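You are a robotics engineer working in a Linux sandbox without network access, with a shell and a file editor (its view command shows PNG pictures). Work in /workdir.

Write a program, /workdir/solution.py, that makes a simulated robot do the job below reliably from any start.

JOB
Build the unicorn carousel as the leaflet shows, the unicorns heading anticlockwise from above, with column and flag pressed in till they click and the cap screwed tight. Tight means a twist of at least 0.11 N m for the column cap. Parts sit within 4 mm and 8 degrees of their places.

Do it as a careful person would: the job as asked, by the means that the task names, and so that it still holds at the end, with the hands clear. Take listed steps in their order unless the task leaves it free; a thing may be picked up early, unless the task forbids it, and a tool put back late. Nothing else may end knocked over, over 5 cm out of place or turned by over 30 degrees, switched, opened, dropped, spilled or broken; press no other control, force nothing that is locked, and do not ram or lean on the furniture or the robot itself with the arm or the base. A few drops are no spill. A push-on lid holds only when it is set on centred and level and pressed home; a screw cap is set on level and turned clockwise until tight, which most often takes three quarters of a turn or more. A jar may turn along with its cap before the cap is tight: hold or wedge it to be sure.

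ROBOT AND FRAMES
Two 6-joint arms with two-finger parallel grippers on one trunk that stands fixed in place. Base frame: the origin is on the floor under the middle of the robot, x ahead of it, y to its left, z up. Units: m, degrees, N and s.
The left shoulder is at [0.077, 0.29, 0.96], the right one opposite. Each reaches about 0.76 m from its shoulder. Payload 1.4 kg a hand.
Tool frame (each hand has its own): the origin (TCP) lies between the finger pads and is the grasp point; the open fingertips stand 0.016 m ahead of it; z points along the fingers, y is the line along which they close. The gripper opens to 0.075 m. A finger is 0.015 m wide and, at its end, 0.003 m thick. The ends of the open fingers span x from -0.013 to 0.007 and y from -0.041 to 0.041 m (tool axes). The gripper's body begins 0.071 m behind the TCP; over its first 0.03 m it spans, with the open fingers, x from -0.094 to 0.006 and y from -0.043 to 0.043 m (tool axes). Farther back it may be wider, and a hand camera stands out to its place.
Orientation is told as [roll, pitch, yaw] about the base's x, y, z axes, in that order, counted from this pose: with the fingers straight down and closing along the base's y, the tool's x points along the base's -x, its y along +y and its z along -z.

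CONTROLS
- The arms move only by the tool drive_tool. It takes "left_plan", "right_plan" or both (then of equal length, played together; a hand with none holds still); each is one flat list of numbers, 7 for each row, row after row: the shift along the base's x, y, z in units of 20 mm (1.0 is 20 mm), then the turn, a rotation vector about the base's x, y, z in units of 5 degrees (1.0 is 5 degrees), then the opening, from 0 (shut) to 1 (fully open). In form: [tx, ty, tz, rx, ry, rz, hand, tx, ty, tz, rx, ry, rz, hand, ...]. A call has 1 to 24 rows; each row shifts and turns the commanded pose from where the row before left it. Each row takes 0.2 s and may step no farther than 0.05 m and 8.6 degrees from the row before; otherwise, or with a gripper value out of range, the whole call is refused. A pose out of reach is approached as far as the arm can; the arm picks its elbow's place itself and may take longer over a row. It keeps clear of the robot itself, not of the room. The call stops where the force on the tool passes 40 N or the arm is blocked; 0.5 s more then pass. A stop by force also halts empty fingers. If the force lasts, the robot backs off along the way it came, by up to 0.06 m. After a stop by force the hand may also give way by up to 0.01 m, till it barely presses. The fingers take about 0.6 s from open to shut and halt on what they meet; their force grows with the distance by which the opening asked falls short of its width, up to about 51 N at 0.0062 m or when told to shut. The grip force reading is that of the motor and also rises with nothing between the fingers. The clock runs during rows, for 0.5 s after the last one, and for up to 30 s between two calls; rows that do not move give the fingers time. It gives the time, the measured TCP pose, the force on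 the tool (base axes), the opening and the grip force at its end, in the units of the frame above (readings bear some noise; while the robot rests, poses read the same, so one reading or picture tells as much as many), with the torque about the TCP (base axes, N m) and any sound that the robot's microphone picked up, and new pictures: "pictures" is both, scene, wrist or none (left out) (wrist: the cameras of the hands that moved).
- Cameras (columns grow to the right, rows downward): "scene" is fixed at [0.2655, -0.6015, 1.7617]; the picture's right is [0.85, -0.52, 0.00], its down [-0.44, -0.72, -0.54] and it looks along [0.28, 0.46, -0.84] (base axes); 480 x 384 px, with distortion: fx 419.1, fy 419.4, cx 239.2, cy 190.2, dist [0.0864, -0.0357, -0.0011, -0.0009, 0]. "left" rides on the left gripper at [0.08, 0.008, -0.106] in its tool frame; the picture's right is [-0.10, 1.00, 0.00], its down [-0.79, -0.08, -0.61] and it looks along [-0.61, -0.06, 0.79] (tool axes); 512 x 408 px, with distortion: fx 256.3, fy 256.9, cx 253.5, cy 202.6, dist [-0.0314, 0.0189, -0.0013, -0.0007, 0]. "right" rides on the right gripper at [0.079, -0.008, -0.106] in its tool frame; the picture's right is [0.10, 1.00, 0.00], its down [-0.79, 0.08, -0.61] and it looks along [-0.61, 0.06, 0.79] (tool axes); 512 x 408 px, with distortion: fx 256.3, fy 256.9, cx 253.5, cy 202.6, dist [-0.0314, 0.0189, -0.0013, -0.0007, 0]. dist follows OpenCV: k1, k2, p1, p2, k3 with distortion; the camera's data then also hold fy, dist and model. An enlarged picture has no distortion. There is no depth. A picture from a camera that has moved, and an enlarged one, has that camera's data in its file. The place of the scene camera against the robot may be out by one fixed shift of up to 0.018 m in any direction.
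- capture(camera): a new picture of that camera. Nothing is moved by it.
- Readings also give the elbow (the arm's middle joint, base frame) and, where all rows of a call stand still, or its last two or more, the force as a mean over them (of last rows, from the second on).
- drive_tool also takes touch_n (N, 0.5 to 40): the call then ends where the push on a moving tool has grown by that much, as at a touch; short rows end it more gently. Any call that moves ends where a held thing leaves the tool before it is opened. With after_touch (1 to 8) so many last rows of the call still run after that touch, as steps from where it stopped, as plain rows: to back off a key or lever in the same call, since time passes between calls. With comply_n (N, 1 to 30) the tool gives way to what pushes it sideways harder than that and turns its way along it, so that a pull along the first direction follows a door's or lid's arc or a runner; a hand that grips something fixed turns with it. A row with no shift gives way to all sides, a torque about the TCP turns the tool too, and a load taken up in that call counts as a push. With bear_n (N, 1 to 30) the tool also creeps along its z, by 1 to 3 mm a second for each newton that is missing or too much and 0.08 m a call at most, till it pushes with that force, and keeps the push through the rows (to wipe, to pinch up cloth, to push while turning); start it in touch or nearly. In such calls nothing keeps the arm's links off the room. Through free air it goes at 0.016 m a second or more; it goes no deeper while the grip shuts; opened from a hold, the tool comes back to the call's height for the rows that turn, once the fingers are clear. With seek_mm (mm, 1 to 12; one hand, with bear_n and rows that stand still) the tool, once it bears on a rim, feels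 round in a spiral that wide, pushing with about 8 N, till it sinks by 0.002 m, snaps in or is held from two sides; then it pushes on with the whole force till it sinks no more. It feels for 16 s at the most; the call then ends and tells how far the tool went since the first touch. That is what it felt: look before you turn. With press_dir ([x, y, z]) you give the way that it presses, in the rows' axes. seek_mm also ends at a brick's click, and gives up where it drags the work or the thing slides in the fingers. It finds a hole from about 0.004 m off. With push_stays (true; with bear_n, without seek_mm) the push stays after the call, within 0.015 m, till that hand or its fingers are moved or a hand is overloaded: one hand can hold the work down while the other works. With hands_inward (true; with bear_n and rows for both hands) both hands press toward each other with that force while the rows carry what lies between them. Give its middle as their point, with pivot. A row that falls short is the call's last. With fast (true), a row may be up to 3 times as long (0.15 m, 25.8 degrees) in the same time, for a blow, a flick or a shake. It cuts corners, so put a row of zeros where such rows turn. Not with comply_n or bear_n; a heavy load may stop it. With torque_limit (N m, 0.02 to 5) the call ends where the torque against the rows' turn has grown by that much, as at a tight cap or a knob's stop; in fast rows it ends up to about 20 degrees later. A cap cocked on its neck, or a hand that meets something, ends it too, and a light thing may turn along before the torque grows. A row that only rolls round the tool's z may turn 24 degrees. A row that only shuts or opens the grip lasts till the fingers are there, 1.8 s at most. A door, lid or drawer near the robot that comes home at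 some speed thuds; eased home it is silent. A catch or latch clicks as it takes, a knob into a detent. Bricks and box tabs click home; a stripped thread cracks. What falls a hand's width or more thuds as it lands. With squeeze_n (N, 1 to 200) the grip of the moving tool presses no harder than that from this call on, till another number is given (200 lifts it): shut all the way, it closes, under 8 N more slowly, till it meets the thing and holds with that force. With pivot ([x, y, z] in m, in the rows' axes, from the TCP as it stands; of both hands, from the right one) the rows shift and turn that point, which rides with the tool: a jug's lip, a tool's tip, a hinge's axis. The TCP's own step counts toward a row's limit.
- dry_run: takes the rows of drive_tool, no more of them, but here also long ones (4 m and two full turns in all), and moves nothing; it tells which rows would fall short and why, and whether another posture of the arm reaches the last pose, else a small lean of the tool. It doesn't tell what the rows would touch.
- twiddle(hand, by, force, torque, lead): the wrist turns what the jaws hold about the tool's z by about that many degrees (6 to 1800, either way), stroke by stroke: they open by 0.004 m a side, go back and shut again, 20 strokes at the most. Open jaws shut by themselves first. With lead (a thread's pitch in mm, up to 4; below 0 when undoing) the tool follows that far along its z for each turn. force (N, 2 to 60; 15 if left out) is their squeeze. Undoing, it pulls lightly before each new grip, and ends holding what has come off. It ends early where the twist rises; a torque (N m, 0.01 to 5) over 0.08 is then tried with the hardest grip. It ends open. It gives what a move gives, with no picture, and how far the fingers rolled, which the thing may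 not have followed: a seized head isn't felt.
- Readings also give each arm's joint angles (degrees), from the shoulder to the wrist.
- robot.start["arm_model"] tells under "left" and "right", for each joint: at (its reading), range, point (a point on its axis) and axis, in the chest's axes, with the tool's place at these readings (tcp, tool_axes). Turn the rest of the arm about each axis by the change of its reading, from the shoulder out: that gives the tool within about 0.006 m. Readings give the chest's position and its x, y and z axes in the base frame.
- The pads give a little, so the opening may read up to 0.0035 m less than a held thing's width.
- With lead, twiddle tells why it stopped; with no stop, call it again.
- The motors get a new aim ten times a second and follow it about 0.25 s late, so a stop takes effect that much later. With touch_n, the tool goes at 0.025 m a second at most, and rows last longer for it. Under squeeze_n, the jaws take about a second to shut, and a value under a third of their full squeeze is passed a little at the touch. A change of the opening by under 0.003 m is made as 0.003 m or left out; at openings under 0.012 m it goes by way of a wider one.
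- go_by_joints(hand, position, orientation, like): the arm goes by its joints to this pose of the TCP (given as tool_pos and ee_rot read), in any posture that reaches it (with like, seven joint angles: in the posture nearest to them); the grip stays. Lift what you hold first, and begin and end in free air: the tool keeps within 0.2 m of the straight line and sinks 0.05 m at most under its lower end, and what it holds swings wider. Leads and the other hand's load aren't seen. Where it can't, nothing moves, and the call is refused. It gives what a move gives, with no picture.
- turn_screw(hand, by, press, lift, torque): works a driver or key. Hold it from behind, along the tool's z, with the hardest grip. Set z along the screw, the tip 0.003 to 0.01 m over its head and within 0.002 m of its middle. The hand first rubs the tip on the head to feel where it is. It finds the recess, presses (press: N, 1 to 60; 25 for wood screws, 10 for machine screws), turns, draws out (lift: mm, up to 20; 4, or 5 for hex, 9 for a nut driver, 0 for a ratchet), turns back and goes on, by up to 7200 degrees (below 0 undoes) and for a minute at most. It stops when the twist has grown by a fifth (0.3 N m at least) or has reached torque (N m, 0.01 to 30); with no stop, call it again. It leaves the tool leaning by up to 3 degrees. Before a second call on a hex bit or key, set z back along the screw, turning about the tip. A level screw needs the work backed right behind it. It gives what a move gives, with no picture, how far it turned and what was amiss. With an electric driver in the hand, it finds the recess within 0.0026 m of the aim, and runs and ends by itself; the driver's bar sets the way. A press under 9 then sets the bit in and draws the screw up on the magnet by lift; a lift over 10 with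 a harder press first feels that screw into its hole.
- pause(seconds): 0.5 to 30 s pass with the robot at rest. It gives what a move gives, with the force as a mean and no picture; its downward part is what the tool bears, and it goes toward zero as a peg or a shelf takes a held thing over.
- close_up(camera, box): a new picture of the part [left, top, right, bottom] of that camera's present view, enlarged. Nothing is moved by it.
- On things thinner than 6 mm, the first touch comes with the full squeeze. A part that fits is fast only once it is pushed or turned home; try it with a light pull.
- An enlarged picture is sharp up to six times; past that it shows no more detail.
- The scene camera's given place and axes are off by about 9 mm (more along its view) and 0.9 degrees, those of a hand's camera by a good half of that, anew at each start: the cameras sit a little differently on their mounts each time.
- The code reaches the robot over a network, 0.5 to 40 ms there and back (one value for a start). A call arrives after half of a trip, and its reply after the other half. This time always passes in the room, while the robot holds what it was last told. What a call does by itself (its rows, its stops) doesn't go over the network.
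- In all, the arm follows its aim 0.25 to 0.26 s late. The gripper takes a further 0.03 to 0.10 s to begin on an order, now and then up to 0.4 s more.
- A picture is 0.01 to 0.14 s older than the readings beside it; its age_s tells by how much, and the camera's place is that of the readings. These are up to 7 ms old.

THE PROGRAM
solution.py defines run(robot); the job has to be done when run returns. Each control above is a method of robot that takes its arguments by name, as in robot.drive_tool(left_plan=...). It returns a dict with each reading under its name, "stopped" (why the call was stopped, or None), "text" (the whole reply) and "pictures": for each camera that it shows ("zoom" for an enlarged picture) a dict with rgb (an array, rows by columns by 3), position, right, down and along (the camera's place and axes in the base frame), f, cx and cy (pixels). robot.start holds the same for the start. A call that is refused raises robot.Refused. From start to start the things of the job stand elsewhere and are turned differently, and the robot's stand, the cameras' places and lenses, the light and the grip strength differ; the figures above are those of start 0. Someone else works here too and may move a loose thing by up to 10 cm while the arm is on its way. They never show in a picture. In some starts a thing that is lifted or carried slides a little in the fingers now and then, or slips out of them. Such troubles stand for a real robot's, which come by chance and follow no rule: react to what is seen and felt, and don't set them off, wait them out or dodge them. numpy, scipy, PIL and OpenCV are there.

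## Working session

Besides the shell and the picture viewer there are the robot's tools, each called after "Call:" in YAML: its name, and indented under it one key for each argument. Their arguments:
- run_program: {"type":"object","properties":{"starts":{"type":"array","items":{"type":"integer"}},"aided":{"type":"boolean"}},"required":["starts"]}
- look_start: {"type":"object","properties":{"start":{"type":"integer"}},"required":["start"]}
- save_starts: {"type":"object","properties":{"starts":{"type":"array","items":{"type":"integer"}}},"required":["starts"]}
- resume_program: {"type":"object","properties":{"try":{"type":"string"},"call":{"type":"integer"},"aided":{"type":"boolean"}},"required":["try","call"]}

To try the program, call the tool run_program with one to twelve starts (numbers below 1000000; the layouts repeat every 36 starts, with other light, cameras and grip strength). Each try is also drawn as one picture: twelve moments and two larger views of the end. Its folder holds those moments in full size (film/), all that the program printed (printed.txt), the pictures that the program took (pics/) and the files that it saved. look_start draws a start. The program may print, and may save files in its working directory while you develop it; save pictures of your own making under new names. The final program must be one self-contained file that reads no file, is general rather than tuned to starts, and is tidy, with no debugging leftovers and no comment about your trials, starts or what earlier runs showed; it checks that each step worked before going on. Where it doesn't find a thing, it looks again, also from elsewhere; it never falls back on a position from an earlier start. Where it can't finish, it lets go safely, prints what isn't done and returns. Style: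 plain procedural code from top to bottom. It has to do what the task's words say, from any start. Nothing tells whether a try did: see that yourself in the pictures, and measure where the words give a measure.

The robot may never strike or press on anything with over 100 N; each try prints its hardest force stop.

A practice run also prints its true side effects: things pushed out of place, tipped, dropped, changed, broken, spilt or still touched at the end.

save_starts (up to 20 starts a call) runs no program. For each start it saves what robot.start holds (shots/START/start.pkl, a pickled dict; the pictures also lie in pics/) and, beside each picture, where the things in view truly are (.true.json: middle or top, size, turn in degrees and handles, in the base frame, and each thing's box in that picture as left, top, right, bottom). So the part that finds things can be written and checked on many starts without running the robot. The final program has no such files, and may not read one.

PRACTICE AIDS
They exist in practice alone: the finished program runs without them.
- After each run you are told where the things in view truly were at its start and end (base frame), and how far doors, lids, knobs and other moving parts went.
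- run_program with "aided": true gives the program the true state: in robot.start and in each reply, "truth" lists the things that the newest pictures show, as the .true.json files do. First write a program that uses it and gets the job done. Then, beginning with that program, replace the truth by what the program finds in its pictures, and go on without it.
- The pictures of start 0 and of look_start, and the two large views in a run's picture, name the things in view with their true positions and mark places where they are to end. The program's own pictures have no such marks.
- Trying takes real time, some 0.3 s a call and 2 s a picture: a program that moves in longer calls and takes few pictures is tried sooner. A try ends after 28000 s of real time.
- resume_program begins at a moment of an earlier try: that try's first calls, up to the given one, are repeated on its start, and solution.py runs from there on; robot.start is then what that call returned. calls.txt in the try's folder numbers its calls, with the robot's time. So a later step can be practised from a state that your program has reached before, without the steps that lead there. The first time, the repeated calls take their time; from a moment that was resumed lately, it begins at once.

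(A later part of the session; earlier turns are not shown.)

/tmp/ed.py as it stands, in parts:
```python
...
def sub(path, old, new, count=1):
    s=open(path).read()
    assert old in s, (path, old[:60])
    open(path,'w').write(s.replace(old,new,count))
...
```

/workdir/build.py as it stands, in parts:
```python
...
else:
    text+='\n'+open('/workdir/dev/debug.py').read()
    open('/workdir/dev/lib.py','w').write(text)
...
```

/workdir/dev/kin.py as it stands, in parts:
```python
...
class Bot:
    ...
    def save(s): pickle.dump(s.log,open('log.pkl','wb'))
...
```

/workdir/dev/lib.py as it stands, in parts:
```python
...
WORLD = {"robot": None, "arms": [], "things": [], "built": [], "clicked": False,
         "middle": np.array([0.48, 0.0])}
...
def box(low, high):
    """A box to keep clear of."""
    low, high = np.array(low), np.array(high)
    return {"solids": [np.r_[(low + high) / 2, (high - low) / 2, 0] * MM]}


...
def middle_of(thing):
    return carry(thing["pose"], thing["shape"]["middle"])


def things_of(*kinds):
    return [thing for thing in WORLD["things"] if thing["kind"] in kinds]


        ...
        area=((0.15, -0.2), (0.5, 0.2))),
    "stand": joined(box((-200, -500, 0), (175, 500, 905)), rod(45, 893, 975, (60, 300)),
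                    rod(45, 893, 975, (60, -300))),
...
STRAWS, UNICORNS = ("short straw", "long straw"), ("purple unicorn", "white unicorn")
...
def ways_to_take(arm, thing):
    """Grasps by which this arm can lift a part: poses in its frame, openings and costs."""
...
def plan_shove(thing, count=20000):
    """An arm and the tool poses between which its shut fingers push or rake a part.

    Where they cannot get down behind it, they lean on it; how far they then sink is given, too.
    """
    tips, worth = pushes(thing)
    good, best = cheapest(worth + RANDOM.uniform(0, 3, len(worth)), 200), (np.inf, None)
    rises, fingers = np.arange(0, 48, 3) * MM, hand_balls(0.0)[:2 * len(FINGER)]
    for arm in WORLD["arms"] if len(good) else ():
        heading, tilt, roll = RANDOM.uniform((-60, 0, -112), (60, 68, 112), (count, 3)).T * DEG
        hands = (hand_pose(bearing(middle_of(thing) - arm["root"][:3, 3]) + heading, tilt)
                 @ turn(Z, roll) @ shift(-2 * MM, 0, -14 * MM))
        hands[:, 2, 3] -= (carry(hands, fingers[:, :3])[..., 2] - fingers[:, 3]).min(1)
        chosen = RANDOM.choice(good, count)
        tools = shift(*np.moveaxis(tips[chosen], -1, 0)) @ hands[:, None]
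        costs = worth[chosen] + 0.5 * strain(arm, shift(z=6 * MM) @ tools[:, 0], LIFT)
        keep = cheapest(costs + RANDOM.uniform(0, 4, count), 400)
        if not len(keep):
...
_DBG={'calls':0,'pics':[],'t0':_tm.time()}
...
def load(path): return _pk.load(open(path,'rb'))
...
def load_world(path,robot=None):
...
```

```bash
cd /workdir; cat > /tmp/mx.py <<'EOF'
import json,glob,os
for s in sorted(os.listdir('shots'),key=int):
    seen={}
    for f in glob.glob(f'shots/{s}/**/*.true.json',recursive=True):
        for t in json.load(open(f))['things']:
            if 'centre' in t: seen[(t['name'],tuple(t['centre']))]=t['centre']
    o=sorted([(round(p[0],3),round(p[1],3),n[0]) for n,p in seen.items() if p and p[2]<0.9 and p[2]>0.7])[:3]
    print(s,o)
EOF
python3 /tmp/mx.py; ls runs/072_start54/fit | awk -F. '$1>570 && $1<600' | tr '\n' ' '; python3 - <<'EOF'
from PIL import Image
import glob
fs=sorted(glob.glob('/workdir/runs/072_start54/pics/6[2-4]*_zoom.png'))[:6]
print(fs)
W=Image.new('RGB',(1536,816))
for i,f in enumerate(fs):
    W.paste(Image.open(f).convert('RGB').resize((512,408)),(512*(i%3),408*(i//3)))
W.save('/tmp/a.png')
EOF
```

```text
0 [(0.4, -0.39, 'short straw'), (0.427, -0.12, 'long straw'), (0.502, 0.33, 'foam unicorn')]
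1 [(0.404, -0.315, 'long straw'), (0.455, -0.072, 'short straw'), (0.474, -0.235, 'short straw')]
2 [(0.298, -0.117, 'short straw'), (0.347, -0.318, 'bearing disc'), (0.351, -0.19, 'short straw')]
3 [(0.233, -0.171, 'short straw'), (0.274, -0.059, 'long straw'), (0.309, -0.551, 'bearing disc')]
4 [(0.337, -0.349, 'short straw'), (0.359, 0.144, 'long straw'), (0.394, 0.35, 'foam unicorn')]
5 [(0.367, 0.182, 'foam unicorn'), (0.372, 0.232, 'foam unicorn'), (0.377, 0.282, 'foam unicorn')]
6 [(0.208, -0.343, 'short straw'), (0.257, 0.276, 'foam unicorn'), (0.261, 0.326, 'foam unicorn')]
7 [(0.362, -0.107, 'short straw'), (0.401, -0.462, 'long straw'), (0.43, 0.257, 'foam unicorn')]
8 [(0.404, -0.076, 'short straw'), (0.408, -0.042, 'long straw'), (0.452, -0.023, 'long straw')]
9 [(0.27, -0.183, 'long straw'), (0.271, -0.232, 'short straw'), (0.307, -0.078, 'bearing disc')]
10 [(0.209, -0.138, 'short straw'), (0.251, -0.499, 'bearing disc'), (0.272, 0.126, 'roof crown')]
11 [(0.251, -0.051, 'short straw'), (0.338, -0.086, 'long straw'), (0.363, 0.332, 'foam unicorn')]
12 [(0.255, -0.387, 'short straw'), (0.344, 0.3, 'foam unicorn'), (0.344, 0.35, 'foam unicorn')]
13 [(0.276, 0.235, 'roof crown'), (0.359, -0.177, 'short straw'), (0.36, 0.362, 'foam unicorn')]
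14 [(0.334, -0.246, 'short straw'), (0.342, -0.284, 'short straw'), (0.395, 0.448, 'foam unicorn')]
15 [(0.218, -0.126, 'bearing disc'), (0.246, 0.065, 'short straw'), (0.294, 0.35, 'foam unicorn')]
16 [(0.278, 0.277, 'roof crown'), (0.327, -0.134, 'long straw'), (0.343, -0.268, 'short straw')]
17 [(0.3, -0.035, 'bearing disc'), (0.307, -0.491, 'short straw'), (0.319, -0.302, 'short straw')]
18 [(0.204, -0.108, 'short straw'), (0.227, -0.469, 'long straw'), (0.234, -0.237, 'bearing disc')]
19 [(0.355, -0.098, 'long straw'), (0.419, 0.052, 'bearing disc'), (0.45, -0.388, 'short straw')]
0574.jpg 0576.jpg 0578.jpg 0580.jpg 0583.jpg 0585.jpg 0587.jpg 0590.jpg 0592.jpg 0594.jpg 0596.jpg 0598.jpg ['/workdir/runs/072_start54/pics/620_zoom.png', '/workdir/runs/072_start54/pics/624_zoom.png', '/workdir/runs/072_start54/pics/625_zoom.png', '/workdir/runs/072_start54/pics/630_zoom.png', '/workdir/runs/072_start54/pics/632_zoom.png', '/workdir/runs/072_start54/pics/634_zoom.png']
```

View /tmp/a.png

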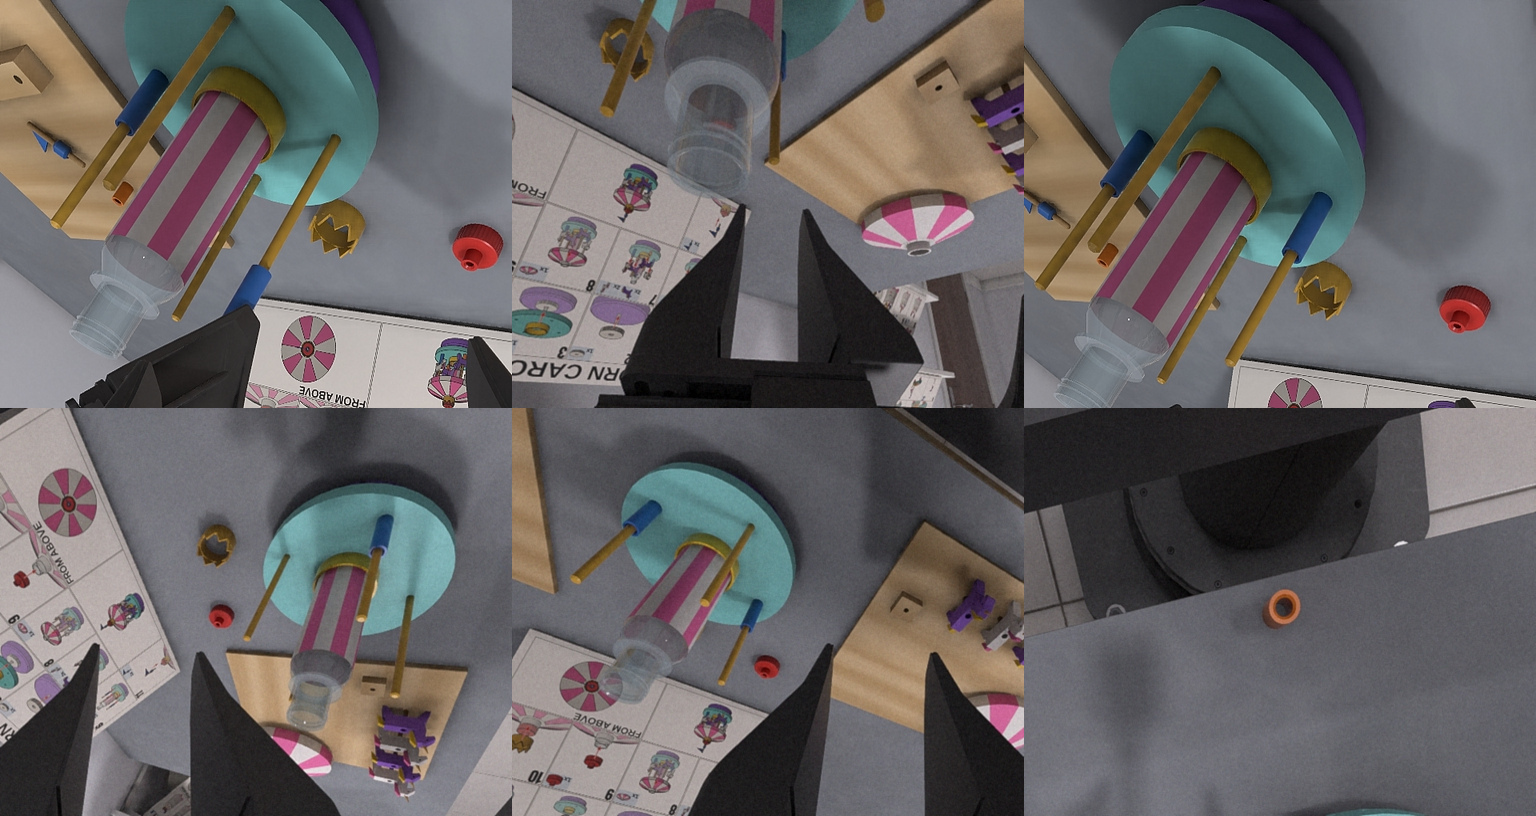

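```bash
cd /workdir; python3 - <<'EOF'
import sys; sys.path.insert(0,'/workdir/dev')
from ed import sub
sub('/workdir/src/45_parts.py','box((-200, -500, 0), (175, 500, 905))','box((-200, -500, 0), (162, 500, 905))')
sub('/workdir/src/75_plans.py','RANDOM.uniform((-60, 0, -112), (60, 68, 112), (count, 3))','RANDOM.uniform((-60, -30, -112), (60, 68, 112), (count, 3))')
EOF
./build.py lib; cat > dev/t54.py <<'EOF'
from lib import *
from lib import _DBG
import lib
_DBG['draw']=0;_DBG['looks']=0; lib.say=print
for w in ('s01','w07'):
  load_world(f'../runs/072_start54/{w}.pkl')
  for thing in [t for t in things_of(*STRAWS) if not t['placed'] and middle_of(t)[0]<0.23]:
    print(w,thing['kind'],np.round(middle_of(thing)*1000))
    for arm in WORLD['arms']:
        h,o,c=ways_to_take(arm,thing)
        print('  ',arm['side'],len(h),c[:5])
    for k in range(3):
        try: plan_shove(thing)
        except Trouble as e: print(e)
EOF
./py t54.py; cat dev/c2.py; cat src/60_vision.py
```

```text
s01 long straw [ 217. -472.  746.]
   left 0 []
   right 0 []
shove right 4.7 [10.1 16.1  0.3] [-19.4 -28.    0. ] [-0.08 -0.67 -0.74] [ 0.  6. 12. 12.  9.] [-20.75  13.1  158.48  -3.42  40.65  64.3 ]
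shove right 5.0 [28.4 26.5  6.2] [-29.6 -32.    0. ] [ 0.06 -0.12 -0.99] [0. 0. 0. 3. 6.] [-43.47  14.23 143.65  15.53   3.08  40.36]
shove right 4.9 [30.4 25.2  8.7] [-28.2 -30.    0. ] [-0.12 -0.62 -0.77] [0. 0. 0. 3. 6.] [-18.42  13.57 150.72   9.67  38.8   71.68]
s01 short straw [ 198. -110.  750.]
   left 5 [1.35 1.17 1.45 3.19 3.38]
   right 7 [2.77 2.41 2.41 2.63 2.84]
shove right 3.2 [-25.9  -7.3   0.7] [58.4 19.8 -6. ] [-0.41 -0.   -0.91] [ 6. 21. 21.  0.  0.] [ 48.55  33.46 122.73  40.94 -18.5  -18.99]
shove left 3.1 [-15.7 -18.6  -1.6] [33.4 33.4 -3. ] [-0.32 -0.39 -0.86] [ 3. 18. 21. 12.  0.] [-62.69  48.39  89.59  28.33  27.98  12.96]
shove left 2.7 [-24.  -1.  -3.] [66.7 -1.8  0. ] [-0.47 -0.61 -0.64] [ 0. 21. 18.  0.  0.] [-56.91  43.   110.26   3.43  46.53  26.  ]
w07 long straw [ 217. -472.  746.]
   left 0 []
   right 0 []
shove right 4.7 [29.4 22.   5.7] [-30.5 -21.6   0. ] [-0.04  0.04 -1.  ] [0. 0. 0. 6. 6.] [-29.44  18.78 138.55  26.33  -0.76 -78.36]
shove right 4.0 [10.9 17.6 -2.5] [-19.1 -29.3   0. ] [-0.11  0.11 -0.99] [ 0. 12. 12. 12.  9.] [-33.26  21.5  137.91  30.01  -1.52 -91.96]
shove right 4.4 [24.7 28.   6. ] [-27.3 -30.5   0. ] [-0.12 -0.   -0.99] [0. 0. 0. 3. 6.] [-25.24  18.55 140.28  28.17   3.2  -91.91]
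w07 short straw [ 198. -111.  750.]
   left 0 []
   right 0 []
shove left 3.3 [ -2.5 -16.8  -5.6] [18.4 65.2  0. ] [-0.16 -0.22 -0.96] [ 0. 21.  9.  0.  0.] [-67.02  52.52  78.81  40.21  13.83  17.61]
shove right 5.0 [ -8.8 -17.8   9.6] [22.5 52.3 -9. ] [-0.35 -0.21 -0.91] [15. 21. 18.  0.  0.] [ 54.67  34.78 117.42  50.09  -9.74 -42.28]
shove left 3.1 [ -9.1 -21.8  -4.9] [20.7 46.   0. ] [-0.23 -0.35 -0.91] [ 0. 21. 21.  9.  0.] [-65.38  48.28  88.24  29.28  21.08  19.69]
import sys,os,time,glob,re
from lib import *
from lib import _DBG
import lib
_DBG['draw']=0;_DBG['looks']=0;S=[];lib.say=lambda *a:S.append(a)
for d in sorted(glob.glob('/workdir/runs/07[12]_*')):
    L=open(d+'/log.txt').read()
    ns=[int(x) for x in re.findall(r'\[(\d+)\|\d+\] look column',L)];out=[];g=None
    for n in ns[:8]:
        f=f'{d}/looks/{n:04d}.pkl'
        if not os.path.exists(f): continue
        P,arm,thing,spread,span=load_look(f)
        if isinstance(spread,str) or not arm['held']: continue
        for p in P: p['loads']=[thing]
        if g is not None: arm['grip']=g;thing['pose']=tool_now(arm)@g
        b=thing['pose'];S.clear()
        thing['squash']=squash_in(arm);study(P,thing,spread,span);e=difference(thing['pose'],b);g=inv(tool_now(arm))@thing['pose']
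        st=[a for a in S if a[0] in('  stripes','  rise')]
        out.append(f"{n}: {thing['match']} {mm(e[:3])}{dg(e[3:5]).round(1)}")
    print(d[-11:],' | '.join(out))
# ------------------------------------------------------------------------------ fitting outlines

SLIDE = 110


def snap(arm, centre=None, radius=1.0):
    """An undistorted picture from the hand's camera, enlarged round a point if one is given."""
    camera, lens, size = tool_now(arm) @ arm["mount"], arm["lens"], arm["size"]
    local = 0.4 * UP if centre is None else carry(inv(camera), centre)
    span = 2 * max(radius, 0.07) * lens["f"] * norm(local) / local[2] ** 2
    half = size / 2 * np.clip(span / size[1], 1 / 6, 1)
    middle = np.clip(local[:2] / local[2] * lens["f"] + [lens["cx"], lens["cy"]], half, size - half)
    corners = np.r_[middle - half, middle + half].tolist()
    told = WORLD["robot"].close_up(camera=arm["side"], box=corners)["pictures"]["zoom"]
    own = moved_balls(tool_now(arm), hand_balls(arm["width"])[:IN_VIEW])
    picture = {"rgb": told["rgb"], "f": told["f"], "centre": np.array([told["cx"], told["cy"]]),
               "pose": camera, "arm": arm, "scale": told["f"] / norm(local),
               "smooth": cv2.GaussianBlur(told["rgb"].astype(np.float32), (0, 0), 0.8),
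               "hands": np.r_[own, arm_balls(other(arm), posture(other(arm)), other(arm)["width"])],
               "loads": [one["held"] for one in WORLD["arms"] if one["held"]]}
    snapped(picture, told)  #D
    return picture


def pixels(picture, points):
    local = carry(inv(picture["pose"]), points)
    return local[..., :2] / np.maximum(local[..., 2:], MM) * picture["f"] + picture["centre"]


def rays(picture, spots):
    flat = (np.asarray(spots, float) - picture["centre"]) / picture["f"]
    return unit(np.insert(flat, 2, 1, axis=-1)) @ picture["pose"][:3, :3].T


def on_level(picture, spots, height):
    """Where the rays through these pixels meet a level plane."""
    eye, along = picture["pose"][:3, 3], rays(picture, spots)
    return eye + along * (height - eye[2]) / np.minimum(along[..., 2:], -0.01)


def hidden_by_shape(shape, points, eye):
    """Which points, in the shape's frame, it hides from the eye."""
    way, hidden = eye - points, np.zeros(len(points), bool)
    with np.errstate(all="ignore"):
        for cx, cy, r0, z0, r1, z1 in shape["faces"]:
            x, y = points[:, 0] - cx, points[:, 1] - cy
            if abs(z1 - z0) < 1e-6:
                t = (z0 - points[:, 2]) / way[:, 2]
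                r = np.hypot(x + t * way[:, 0], y + t * way[:, 1])
                hidden |= (t > 0) & (t < 1) & ((r - r0) * (r - r1) < 0)
                continue
            slope = (r1 - r0) / (z1 - z0)
            r, growth = r0 + slope * (points[:, 2] - z0), slope * way[:, 2]
            a = way[:, 0] ** 2 + way[:, 1] ** 2 - growth ** 2
            b = x * way[:, 0] + y * way[:, 1] - r * growth
            root = np.sqrt(b * b - a * (x * x + y * y - r * r))
            for t in ((-b - root) / a, (-b + root) / a):
                z = points[:, 2] + t * way[:, 2]
                hidden |= (t > 0) & (t < 1) & ((z - z0) * (z - z1) < 0)
        for planes in shape["blocks"]:
            rate = way @ planes[:, :3].T + 1e-12
            t = (planes[:, 3] - 0.2 * MM - points @ planes[:, :3].T) / rate
            hidden |= np.where(rate < 0, t, 0).max(1) < np.where(rate > 0, t, 1).min(1)
    return hidden


def hidden_by_balls(spheres, points, eye):
    way, centres = points - eye, spheres[:, :3] - eye
    length, dots = np.sum(way ** 2, axis=-1)[..., None], way @ centres.T
    t = np.clip(dots / length, 0, 1)
    return (np.sum(centres ** 2, axis=1) - 2 * t * dots + t * t * length
            < spheres[:, 3] ** 2).any(-1)


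def hidden_by_solids(things, points, eyes):
    """A rough test for many eyes at once; gives a row for each eye."""
    hidden = np.zeros((len(eyes), len(points)), bool)
    for thing in things:
        back = inv(thing["pose"])
        origins = carry(back, eyes)[:, None]
        way = carry(back, points) - origins + 1e-9
        for solid in thing["shape"]["solids"]:
            start, half = origins - solid[:3], solid[3:6] + solid[6] * np.array([1, 1, 0])
            low, high = (-half - start) / way, (half - start) / way
            enter = np.minimum(low, high).max(-1).clip(0)
            leave = np.maximum(low, high).min(-1).clip(None, 0.98)
            hit = enter < leave
            if solid[6]:
                t = -np.sum(start[..., :2] * way[..., :2], -1) / np.sum(way[..., :2] ** 2, -1)
                nearest = start + np.clip(t, enter, leave)[..., None] * way
                hit &= norm(nearest[..., :2], axis=-1) < solid[6]
            hidden |= hit
    return hidden


def hidden_by_things(things, points, eye):
    hidden = np.zeros(len(points), bool)
    for thing in things:
        bound = np.r_[middle_of(thing), thing["shape"]["radius"]][None]
        near = hidden_by_balls(bound, points, eye) & ~hidden
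        if near.any():
            back = inv(thing["pose"] @ thing.get("squash", np.eye(4)))
            hidden[near] = hidden_by_shape(thing["shape"], carry(back, points[near]),
                                           carry(back, eye))
    return hidden


def outline(shape, eye, gap):
    """Points and tangents of the edges that the shape shows to the eye, in its own frame."""
    rows = []
    for cx, cy, r, z, out, up in shape["rims"]:
        count = int(np.clip(2 * np.pi * r / gap, 12, 120))
        c, s = [f(np.arange(count) * 2 * np.pi / count) for f in (np.cos, np.sin)]
        rows.append(np.c_[cx + r * c, cy + r * s, z + 0 * c, -s, c, 0 * c,
                          out * c, out * s, up + 0 * c])
    lines = [np.r_[ends, 0, 0, 0] for ends in shape["lines"]]
    for cx, cy, r0, z0, r1, z1 in shape["faces"]:
        if z1 - z0 > 2 * MM:
            slope = (r1 - r0) / (z1 - z0)
            cosine = (r0 + slope * (eye[2] - z0)) / (np.hypot(eye[0] - cx, eye[1] - cy) + 1e-9)
            for sign in (1, -1) if abs(cosine) < 0.95 else ():
                angle = bearing(eye - [cx, cy, 0]) + sign * np.arccos(cosine)
                c, s = np.cos(angle), np.sin(angle)
                lines.append(np.array([cx + r0 * c, cy + r0 * s, z0,
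                                       cx + r1 * c, cy + r1 * s, z1, c, s, -slope]))
    for row in lines:
        way = row[3:6] - row[:3]
        count = int(np.clip(norm(way) / gap, 1, 60))
        points = row[:3] + way * (np.arange(count)[:, None] + 0.5) / count
        rows.append(np.c_[points, np.tile(np.r_[unit(way), row[6:]], (count, 1))])
    rows = np.concatenate(rows)
    rows = rows[~hidden_by_shape(shape, rows[:, :3] + 0.25 * MM * rows[:, 6:], eye)]
    return rows[:, :3], rows[:, 3:6]


def projected(picture, thing):
    """The points of a thing's outline: in its frame, in the picture, and their normals there."""
    squash, eye = thing.get("squash", np.eye(4)), picture["pose"][:3, 3]
    pose = thing["pose"] @ squash
    gap = 5 * norm(middle_of(thing) - eye) / picture["f"]
    held = any(thing is load for load in picture["loads"])
    shape = thing["shape"].get("in hand", thing["shape"]) if held else thing["shape"]
    local, tangents = outline(shape, carry(inv(pose), eye), gap)
    spots = pixels(picture, carry(pose, local))
    along = unit(pixels(picture, carry(pose, local + 1e-4 * tangents)) - spots)
    return carry(squash, local), spots, along @ [[0, 1], [-1, 0]]


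def drawn(picture, thing):
    """Like projected(), but only what nothing else hides.

    A standing pole is also left out close to a held part, whose edges would be taken for its tip.
    """
    local, spots, normals = projected(picture, thing)
    points, eye = carry(thing["pose"], local), picture["pose"][:3, 3]
    keep = (spots > 4).all(1) & (spots < np.array(picture["rgb"].shape[1::-1]) - 5).all(1)
    keep &= ~hidden_by_balls(picture["hands"], points, eye)
    for load in picture["loads"] if thing["kind"] == "pole" and thing["placed"] else ():
        veil = moved_balls(load["pose"], load["shape"]["balls"] + [0, 0, 0, 3.5 * MM])
        keep &= ~hidden_by_balls(veil, points, eye)
    others = [one for one in all_but(thing, thing.get("original")) if one.get("sure")]
    keep[keep] = ~hidden_by_things(others, points[keep] + 0.3 * MM * unit(eye - points[keep]), eye)
    return local[keep], spots[keep], normals[keep]


def sample(image, spots):
    return cv2.remap(image, *spots.astype(np.float32).transpose(2, 0, 1), cv2.INTER_LINEAR,
                     borderMode=cv2.BORDER_REPLICATE)


def edge_maps(picture):
    """How much there is of an edge at each pixel, for twelve directions; with a margin of SLIDE."""
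    if "edges" not in picture:
        gx, gy = [cv2.Sobel(picture["smooth"], -1, *way, scale=0.125) for way in ((1, 0), (0, 1))]
        xx, xy, yy = (gx * gx).sum(2), (gx * gy).sum(2), (gy * gy).sum(2)
        maps = []
        for angle in np.arange(12) * np.pi / 12:
            c, s = float(np.cos(angle)), float(np.sin(angle))
            share = (xx * c * c + 2 * xy * c * s + yy * s * s) / (xx + yy + 25)
            maps.append(np.pad(cv2.GaussianBlur(share ** 3, (0, 0), 1.3), SLIDE))
        picture["edges"] = np.array(maps)
    return picture["edges"]


def directions(normals):
    return np.round(bearing(normals) * 12 / np.pi).astype(int) % 12


def best_slide(picture, things, doubt):
    """The shift in pixels that lays the outlines of things, which may be off by doubt, best."""
    scale = picture["f"] / norm(middle_of(things[-1]) - picture["pose"][:3, 3])
    reach = int(np.clip(doubt * scale, 2, SLIDE))
    size, away = 2 * reach + 1, np.linspace(-1, 1, 2 * reach + 1) ** 2
    scores, maps = np.full((size, size), 1e-6, np.float32), edge_maps(picture)
    for thing in things:
        _, spots, normals = drawn(picture, thing)
        for (x, y), way in zip(np.round(spots).astype(int) + SLIDE - reach, directions(normals)):
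            scores += maps[way, y:y + size, x:x + size]
    scores *= 1 - 0.12 * (away + away[:, None])
    return np.array(np.unravel_index(scores.argmax(), scores.shape))[::-1] - reach


def find_edges(picture, thing, reach, slide=0):
    """For each point of the outline, the three strongest edges across it."""
    local, spots, normals = drawn(picture, thing)
    if len(local) < 5:
        return None
    steps = np.arange(-reach - 1, reach + 1.01, 0.5)
    across = (spots + slide)[:, None] + steps[:, None] * normals[:, None]
    along = normals[:, None, ::-1] * [1, -1]
    profile = sum(sample(picture["smooth"], across + k * along) for k in (-1, 0, 1)) / 3
    slope = cv2.GaussianBlur(norm(profile[:, 2:] - profile[:, :-2], axis=2), (5, 1), 1)
    before, here, after = slope[:, :-2], slope[:, 1:-1], slope[:, 2:]
    peaks = np.where((here > before) & (here >= after), here, 0)
    top = np.arange(len(local))[:, None], np.argsort(-peaks, axis=1)[:, :3]
    offsets = steps[2:-2] + 0.25 * (before - after) / np.minimum(before - 2 * here + after, -1e-6)
    power = peaks[top]
    found = power > np.maximum(2.5, 0.2 * power[:, :1])
    levels = np.where(found, offsets[top], 1e3) + np.sum(normals * (spots + slide), 1)[:, None]
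    return {"picture": picture, "thing": thing, "local": local, "normals": normals,
            "levels": levels, "power": power * found, "slide": slide}


def misfit(cue, slide=0):
    """How far each point of the outline lies from its nearest edge, and how strong that is."""
    spots = pixels(cue["picture"], carry(cue["thing"]["pose"], cue["local"])) + slide
    errors = np.sum(cue["normals"] * spots, 1)[:, None] - cue["levels"]
    nearest = np.arange(len(errors)), abs(errors).argmin(1)
    return errors[nearest], cue["power"][nearest]


def near(subject, shifts, turns, pose=None, reference=None):
    """A belief that a thing or camera has a pose, maybe relative to another, within mm and deg."""
    spread = np.r_[np.broadcast_to(shifts, 3) * MM, np.broadcast_to(turns, 3) * DEG]
    return subject, reference, subject["pose"].copy() if pose is None else pose, spread


def improve(cues, beliefs, scale):
    """One Gauss-Newton step on the poses that the beliefs are about; gives the information."""
    free = list({id(belief[0]): belief[0] for belief in beliefs}.values())
    slots = {id(one): slice(6 * i, 6 * i + 6) for i, one in enumerate(free)}
    rows, errors = [], []

    def add(error, blocks):
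        row = np.zeros((len(error), 6 * len(free)))
        for one, block in blocks:
            if id(one) in slots:
                row[:, slots[id(one)]] = block
        rows.append(row)
        errors.append(error)

    for cue in cues:
        picture, thing, normals = cue["picture"], cue["thing"], cue["normals"]
        error, power = misfit(cue, cue["slide"])
        weight = (np.sqrt(np.minimum(power / 12, 1) * min(1, 80 / len(error)))
                  / (1 + (error / scale) ** 2))
        error = error - np.sum(normals * cue["slide"], 1)
        cue["slide"] = 0
        points = carry(thing["pose"], cue["local"])
        local = carry(inv(picture["pose"]), points)
        pull = np.c_[normals, -np.sum(normals * local[:, :2], 1) / local[:, 2]]
        pull = pull * (weight * picture["f"] / local[:, 2])[:, None] @ picture["pose"][:3, :3].T
        add(weight * error, [(one, sign * np.c_[pull, np.cross(points - one["pose"][:3, 3], pull)])
                             for one, sign in ((thing, 1), (picture, -1))])
    for subject, reference, pose, spread in beliefs:
        expected = pose if reference is None else reference["pose"] @ pose
        own = np.kron(np.eye(2), expected[:3, :3].T) / spread[:, None]
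        blocks = [(subject, own)]
        if reference is not None:
            lever = np.eye(6)
            lever[:3, 3:] = np.cross(np.eye(3), expected[:3, 3] - reference["pose"][:3, 3]).T
            blocks.append((reference, -own @ lever))
        add(own @ difference(subject["pose"], expected), blocks)
    matrix = np.concatenate(rows)
    information = matrix.T @ matrix
    step = -np.linalg.solve(information, matrix.T @ np.concatenate(errors))
    for one in free:
        one["pose"] = nudged(one["pose"], step[slots[id(one)]])
    return information


def fit(pictures, searches, beliefs):
    """Lay outlines on the pictures' edges. searches: groups of things and how far off each may be.

    Each thing's "match" then tells, for each picture, the share of its outline that fits.
    """
    things, cues = [thing for group, _ in searches for thing in group], []
    for picture, (group, doubt) in itertools.product(pictures, searches):
        slide = best_slide(picture, group, doubt) if doubt else 0
        cues += [find_edges(picture, thing, 8, slide) for thing in group]
    for reach, scales in ((0, (5, 5, 4)), (8, (4, 3, 2)), (5, (2, 1.5, 1)), (3, (0.8, 0.8))):
        if reach:
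            cues = [find_edges(picture, thing, reach) for picture in pictures for thing in things]
        for scale in scales:
            information = improve([cue for cue in cues if cue], beliefs, scale)
    for i, thing in enumerate(things):
        own = cues[i::len(things)]
        thing["match"] = np.array([np.mean(abs(misfit(cue)[0]) < 1.2) if cue else 0 for cue in own])
        thing["points"] = np.array([len(cue["local"]) if cue else 0 for cue in own])
    fitted(pictures, things, cues)  #D
    return information


def share_of(things, which=slice(None)):
    """The share of these things' outlines that lay on edges in some pictures of the last fit."""
    return (sum(np.sum((thing["match"] * thing["points"])[which]) for thing in things)
            / (sum(np.sum(thing["points"][which]) for thing in things) + 10))
```

```bash
cd /workdir; time ./py c2.py | cut -c1-420; cat dev/u1.py; grep -n "def refine" -A22 src/70_search.py; grep -n "def squash_in" -A16 src/30_motion.py
```

```text
071_start38 260: [0.82 0.93] [1.2 0.2 2.1][0.5 1.2] | 266: [0.81 0.91] [-0.5  0.2 -0.1][0. 0.] | 269: [0.8  0.94] [ 0. -0. -0.][-0.   0.1] | 272: [0.81 0.93] [ 0.1 -0.1 -0.2][0.  0.4] | 276: [0.82 0.95] [-2.5  0.3 -1.1][0.2 2.1] | 280: [0.82 0.94] [-1.5 -0.3  0.1][-0.3  1.5]
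071_start46 223: [0.78 0.79] [-0.3  0.3 -1. ][ 0.1 -0. ] | 228: [0.78 0.75] [-0.1 -0.3 -0.1][-0.1  0.1] | 231: [0.76 0.71] [-0.  -0.2 -0. ][-0.  0.] | 234: [0.77 0.72] [-0. -0.  0.][ 0. -0.] | 237: [0.75 0.73] [-0.   0.1  0. ][-0. -0.] | 240: [0.78 0.77] [0.  0.1 0.1][ 0. -0.] | 243: [0.77 0.77] [-0. -0. -0.][-0.  0.] | 247: [0.76 0.75] [ 0.   0.1 -0. ][ 0. -0.]
071_start47 331: [0.8  0.68] [-0.7  1.9 -2.1][ 0.4 -0.4] | 339: [0.76 0.7 ] [ 0.2 -0.1 -0.4][-0.  -0.1] | 342: [0.67 0.68] [-0.5  0.4 -0.5][0.6 0.5] | 345: [0.75 0.7 ] [0.1 0.  0.2][-0.2 -0.2] | 348: [0.72 0.71] [ 0.1 -0.2  0.2][-0.2 -0.1] | 352: [0.74 0.73] [ 0.8 -1.9  0.4][-1.2 -0.5]
071_start50 298: [0.85 0.81] [0.2 0.5 4.4][ 0.2 -0.3] | 305: [0.85 0.81] [ 0.1 -0.6 -0.2][-0.1 -0.1] | 310: [0.83 0.74] [0.  0.3 0.1][ 0. -0.] | 313: [0.87 0.72] [-0.  -0.1 -0.7][0.1 0.1] | 317: [0.88 0.75] [-1.6 -2.3  0.4][-2.2  1.4] | 321: [0.86 0.75] [-0.8 -2.   0.6][-2.1  0.8]
071_start51 248: [0.46 0.67] [ 1.3 -4.  -2.8][-1.7 -0.1] | 254: [0.44 0.69] [ 0.4 -0.5 -0.4][-0.3 -0.2] | 261: [0.39 0.71] [-3.   3.2  1.6][1.6 1.8] | 264: [0.51 0.79] [ 0.2 -0.6 -0.9][-0.1 -0.3] | 267: [0.46 0.82] [ 0.   0.  -0.5][ 0.1 -0.1] | 271: [0.53 0.78] [-1.   0.  -0.4][-0.2  0.7]
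071_start54 
072_start38 260: [0.93 0.85] [ 1.7  3.8 -0. ][ 1.4 -0.1] | 268: [0.89 0.79] [-0.  -0.5 -0.2][-0.2  0. ] | 271: [0.89 0.79] [-0.  -0.2 -0. ][-0. -0.] | 274: [0.9  0.79] [-0.   0.1  0. ][0. 0.] | 277: [0.89 0.76] [ 0.   0.1 -0. ][0. 0.] | 280: [0.91 0.82] [ 0.   0.1 -0. ][ 0. -0.] | 283: [0.9  0.79] [-0.  -0.2  0. ][-0.  0.] | 286: [0.91 0.79] [-0.  0. -0.][ 0. -0.]
072_start40 318: [0.75 0.8 ] [6.4 3.7 4.4][ 4.8 -0.2] | 325: [0.81 0.67] [-0.5  0.1  0.9][0.3 0.5] | 328: [0.84 0.76] [ 0.2 -0.2 -0.6][0.2 0.2] | 331: [0.84 0.77] [-0.1  0.1  0.3][0. 0.] | 335: [0.77 0.71] [ 1.8 -3.5  0.4][-3.5 -1. ]
072_start45 288: [0.26 0.84] [-2.1  6.3  2.7][1.3 0.7] | 294: [0.3  0.91] [ 3. -1. -1.][ 0.  -1.1] | 299: [0.3  0.94] [ 1.1 -0.5 -0.5][ 0.2 -0.3] | 303: [0.26 0.94] [ 0.1  0.1 -0.3][-0.4 -0.3] | 307: [0.28 0.91] [ 0.4 -0.3  0.2][ 0.1 -0.2] | 310: [0.3  0.96] [-0.7  0.6 -0.7][-0.3  0.2] | 313: [0.34 0.88] [-0.  -0.3 -0.1][-0.1 -0.4] | 318: [0.34 0.9 ] [ 0.1 -0.2  0.1][0.3 0.1]
072_start46 234: [0.84 0.79] [ 0.9  2.6 -2.9][-0.4 -0.2] | 242: [0.78 0.71] [-0.2 -0.9 -0.3][-0.3  0. ] | 249: [0.79 0.71] [-0.  -0.2 -0.1][-0.1  0. ] | 252: [0.78 0.71] [-0.  0. -0.][ 0.1 -0. ] | 256: [0.79 0.78] [-14.7 -20.9   0.6][-18.1  12.6] | 260: [0.71 0.71] [ -9.3 -18.1  -0.6][-17.    8.3] | 299: [0.4 0.2] [ 6.9 10.9 -3.5][ 5.  -8.6] | 306: [0.61 0.26] [15.2 23.8 -4.2][ 21.5 -13.9]
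072_start51 257: [0.44 0.65] [ 2.3 -1.5 -1.1][-1.3  0.5] | 265: [0.46 0.75] [-0.2 -0.3 -0.2][-0.1  0.2] | 268: [0.39 0.78] [-1.   4.1 -1.4][0.5 0.9] | 271: [0.29 0.8 ] [-2.1  1.8 -0.5][0.8 0.9] | 275: [0.5  0.77] [ 1.4 -4.3  0.4][-0.4 -0.9]
072_start54 299: [0.61 0.77] [ 0.8  2.3 -0.4][ 0.5 -0.6] | 307: [0.64 0.8 ] [ 0.5 -0.1 -1.1][ 0.  -0.2] | 310: [0.52 0.87] [-0.1 -0.5  0. ][-0.2  0. ] | 314: [0.41 0.9 ] [ 0.1 -1.1  0.2][ 0.2 -0.2]
import sys,os
from lib import *
from lib import _DBG
import lib
_DBG['draw']=0;_DBG['looks']=0;lib.say=print
ims=[]
for a in sys.argv[2:]:
    r,ns=a.split(':')
    for n in ns.split(','):
        P,arm,thing,spread,span=load_look(f'/workdir/runs/{r}/looks/{int(n):04d}.pkl')
        for p in P: p['loads']=[thing]
        thing['squash']=squash_in(arm) if arm['held'] else np.eye(4);study(P,thing,spread,span);study(P,thing,spread,span)
        for p in P:
            c=pixels(p,mouth_of(thing));s=p['f']/norm(mouth_of(thing)-p['pose'][:3,3])*float(os.environ.get("R",".045"));z=250/s
            H,W=p['rgb'].shape[:2]
            for draw in (0,1):
                im=overlay(p,[thing]+riders(things_of('deck')[0],'pole') if draw else [],z)
                cx,cy=(W-c[0])*z,(H-c[1])*z
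                im=cv2.getRectSubPix(im,(480,440),(float(cx),float(cy-40)))
                cv2.putText(im,f'{r[4:]} {n}',(4,16),0,.5,(255,255,0),1)
                ims.append(im)
grid(ims,4,float(sys.argv[1]))
113:def refine(thing, pictures, guesses, doubt=4 * MM, spread=(15, 10), lead=0.0):
114-    """Fit the outline from each guess and keep the best; gives the share of it that fits.
115-
116-    The first guess has a lead over the others.
117-    """
118-    if thing["shape"].get("level"):
119-        spread = (20, 20, 1), (0.3, 0.3, 10)
120-    cameras, found = [picture["pose"] for picture in pictures], []
121-    draw, _DBG["draw"] = _DBG.get("draw"), 0  #D
122-    for thing["pose"] in guesses:
123-        fit(pictures, [([thing], doubt)],
124-            [near(thing, *spread)] + [near(picture, 0.8, 0.15) for picture in pictures])
125-        share = share_of([thing])
126-        found.append((share + 0.4 * colour_share(pictures, thing) + lead * (not found),
127-                      thing["pose"], thing["match"], thing["points"]))
128-        for picture, camera in zip(pictures, cameras):
129-            picture["pose"] = camera
130-    _, thing["pose"], thing["match"], thing["points"] = max(found, key=lambda option: option[0])
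131-    _DBG["draw"] = draw; fitted(pictures, [thing], None)  #D
132-    return share_of([thing])
133-
134-
135-def refit(thing, pictures, doubt=4 * MM, spread=(15, 10)):
18:def squash_in(arm):
19-    """How the jaws press foam or a thin wall out of shape, in its own frame; a wall bulges."""
20-    thing, thin = arm["held"], arm["held"]["kind"] in THIN
21-    narrow = np.clip((arm["width"] / MM + 0.8 * thin) / HOLDS[thing["kind"]][0], 0.7, 1)
22-    narrow = narrow if thin or thing["kind"] in UNICORNS else 1
23-    bulge = narrow ** (-0.28 * thin)
24-    frame = standing(thing["shape"]["middle"], arm["grip"][1, :3], UP + 0.01)
25-    return frame @ np.diag([bulge, bulge, narrow, 1]) @ inv(frame)
26-
27-
28-def drive(arm, commands, **options):
29-    """Send joint commands, a row or more for each, and give the wrist time to come to rest."""
30-    if np.isnan(commands).any():
31-        raise Trouble(f"a place is out of the {arm['side']} arm's reach")
32-    joints, commands = [arm["command"]], [*commands, commands[-1], commands[-1]]
33-    for command in np.clip(commands, LOWEST - RESERVE, HIGHEST + RESERVE):
34-        step = difference(*tool_pose(arm["stand"], np.array([command, joints[-1]])))
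real	1m0.855s
user	1m5.841s
sys	0m0.254s
```

```bash
cd /workdir; R=0.09 ./py u1.py 0.8 072_start45:299 072_start51:265 072_start54:310
```

```text
  axle 0.81 0.93 [ 49 328] base [-0.3 -0.1 -0. ][-0.05  0.12  0.  ] cam [-0.6 -0.  -0.8][ 0.13  0.02 -0.04] deck [ 0.13 -0.12]
  stripes 0.19 0.25 0.35 0.49 0.71 0.72 0.48 0.48 0.19 [ 0.5 -1.8 -0. ][-0.11 -0.07 21.58]
look column [0.27 0.9 ] [102 247] [ 0.1  0.5 -0.4][ 0.02 -0.22 -0.04]
  axle 0.82 0.92 [ 47 328] base [-0.  -0.  -0.1][-0.02  0.09 -0.  ] cam [-0.2 -0.1 -0.2][ 0.05 -0.08 -0.01] deck [ 0.32 -0.29]
  stripes 0.18 0.23 0.38 0.57 0.74 0.75 0.49 0.23 0.36 [ 0.4 -1.4  0.1][ 0.17  0.05 -0.05]
look column [0.36 0.93] [ 95 246] [ 0.3  0.9 -0. ][ 0.2  -0.22  0.08]
  axle 0.87 0.84 [ 77 367] base [ 0.4  0.2 -0.2][ 0.12  0.19 -0.  ] cam [-0.3 -0.2  0.6][-0.06 -0.24 -0.02] deck [ 0.05 -0.24]
  stripes 0.22 0.24 0.40 0.67 0.60 0.45 0.38 0.18 0.32 [0.1 0.5 0.2][-0.35  0.98 29.58]
look column [0.48 0.69] [165 240] [ 0.2 -1.2 -0.3][-0.28  0.02  0.63]
  axle 0.90 0.84 [ 87 366] base [ 0.1  0.  -0.2][ 0.07  0.18 -0.  ] cam [-0.7  0.1  0.4][-0.02 -0.13 -0.01] deck [-0.06  0.03]
  stripes 0.18 0.31 0.44 0.62 0.61 0.49 0.33 0.29 0.39 [ 0.6  2.3 -0.8][ 0.37  0.02 -1.27]
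look column [0.5  0.69] [166 238] [-0.7 -2.3  0.4][-0.4   0.07  1.11]
  axle 0.90 0.94 [102 383] base [-0.  -0.4  0.5][ 0.01  0.14 -0.01] cam [-1.2 -0.4 -0. ][0.   0.09 0.02] deck [ 0.08 -0.12]
  stripes 0.19 0.24 0.42 0.64 0.73 0.68 0.65 0.30 0.44 [ 0.2  0.3 -0.7][ 0.5   0.46 17.33]
look column [0.41 0.85] [247 314] [ 0.4 -0.4  0. ][-0.39 -0.35  0.62]
  axle 0.90 0.94 [108 385] base [ 0.  -0.   0.5][-0.    0.13 -0.  ] cam [-0.1 -0.3 -0. ][ 0.07 -0.02  0.  ] deck [ 0.06 -0.09]
  stripes 0.18 0.25 0.40 0.49 0.73 0.69 0.67 0.24 0.23 [ 0.1  0.3 -0.3][ 0.37  0.2  -0.54]
look column [0.43 0.83] [246 315] [-0.1 -0.2  0.3][-0.28 -0.16  0.71]
```

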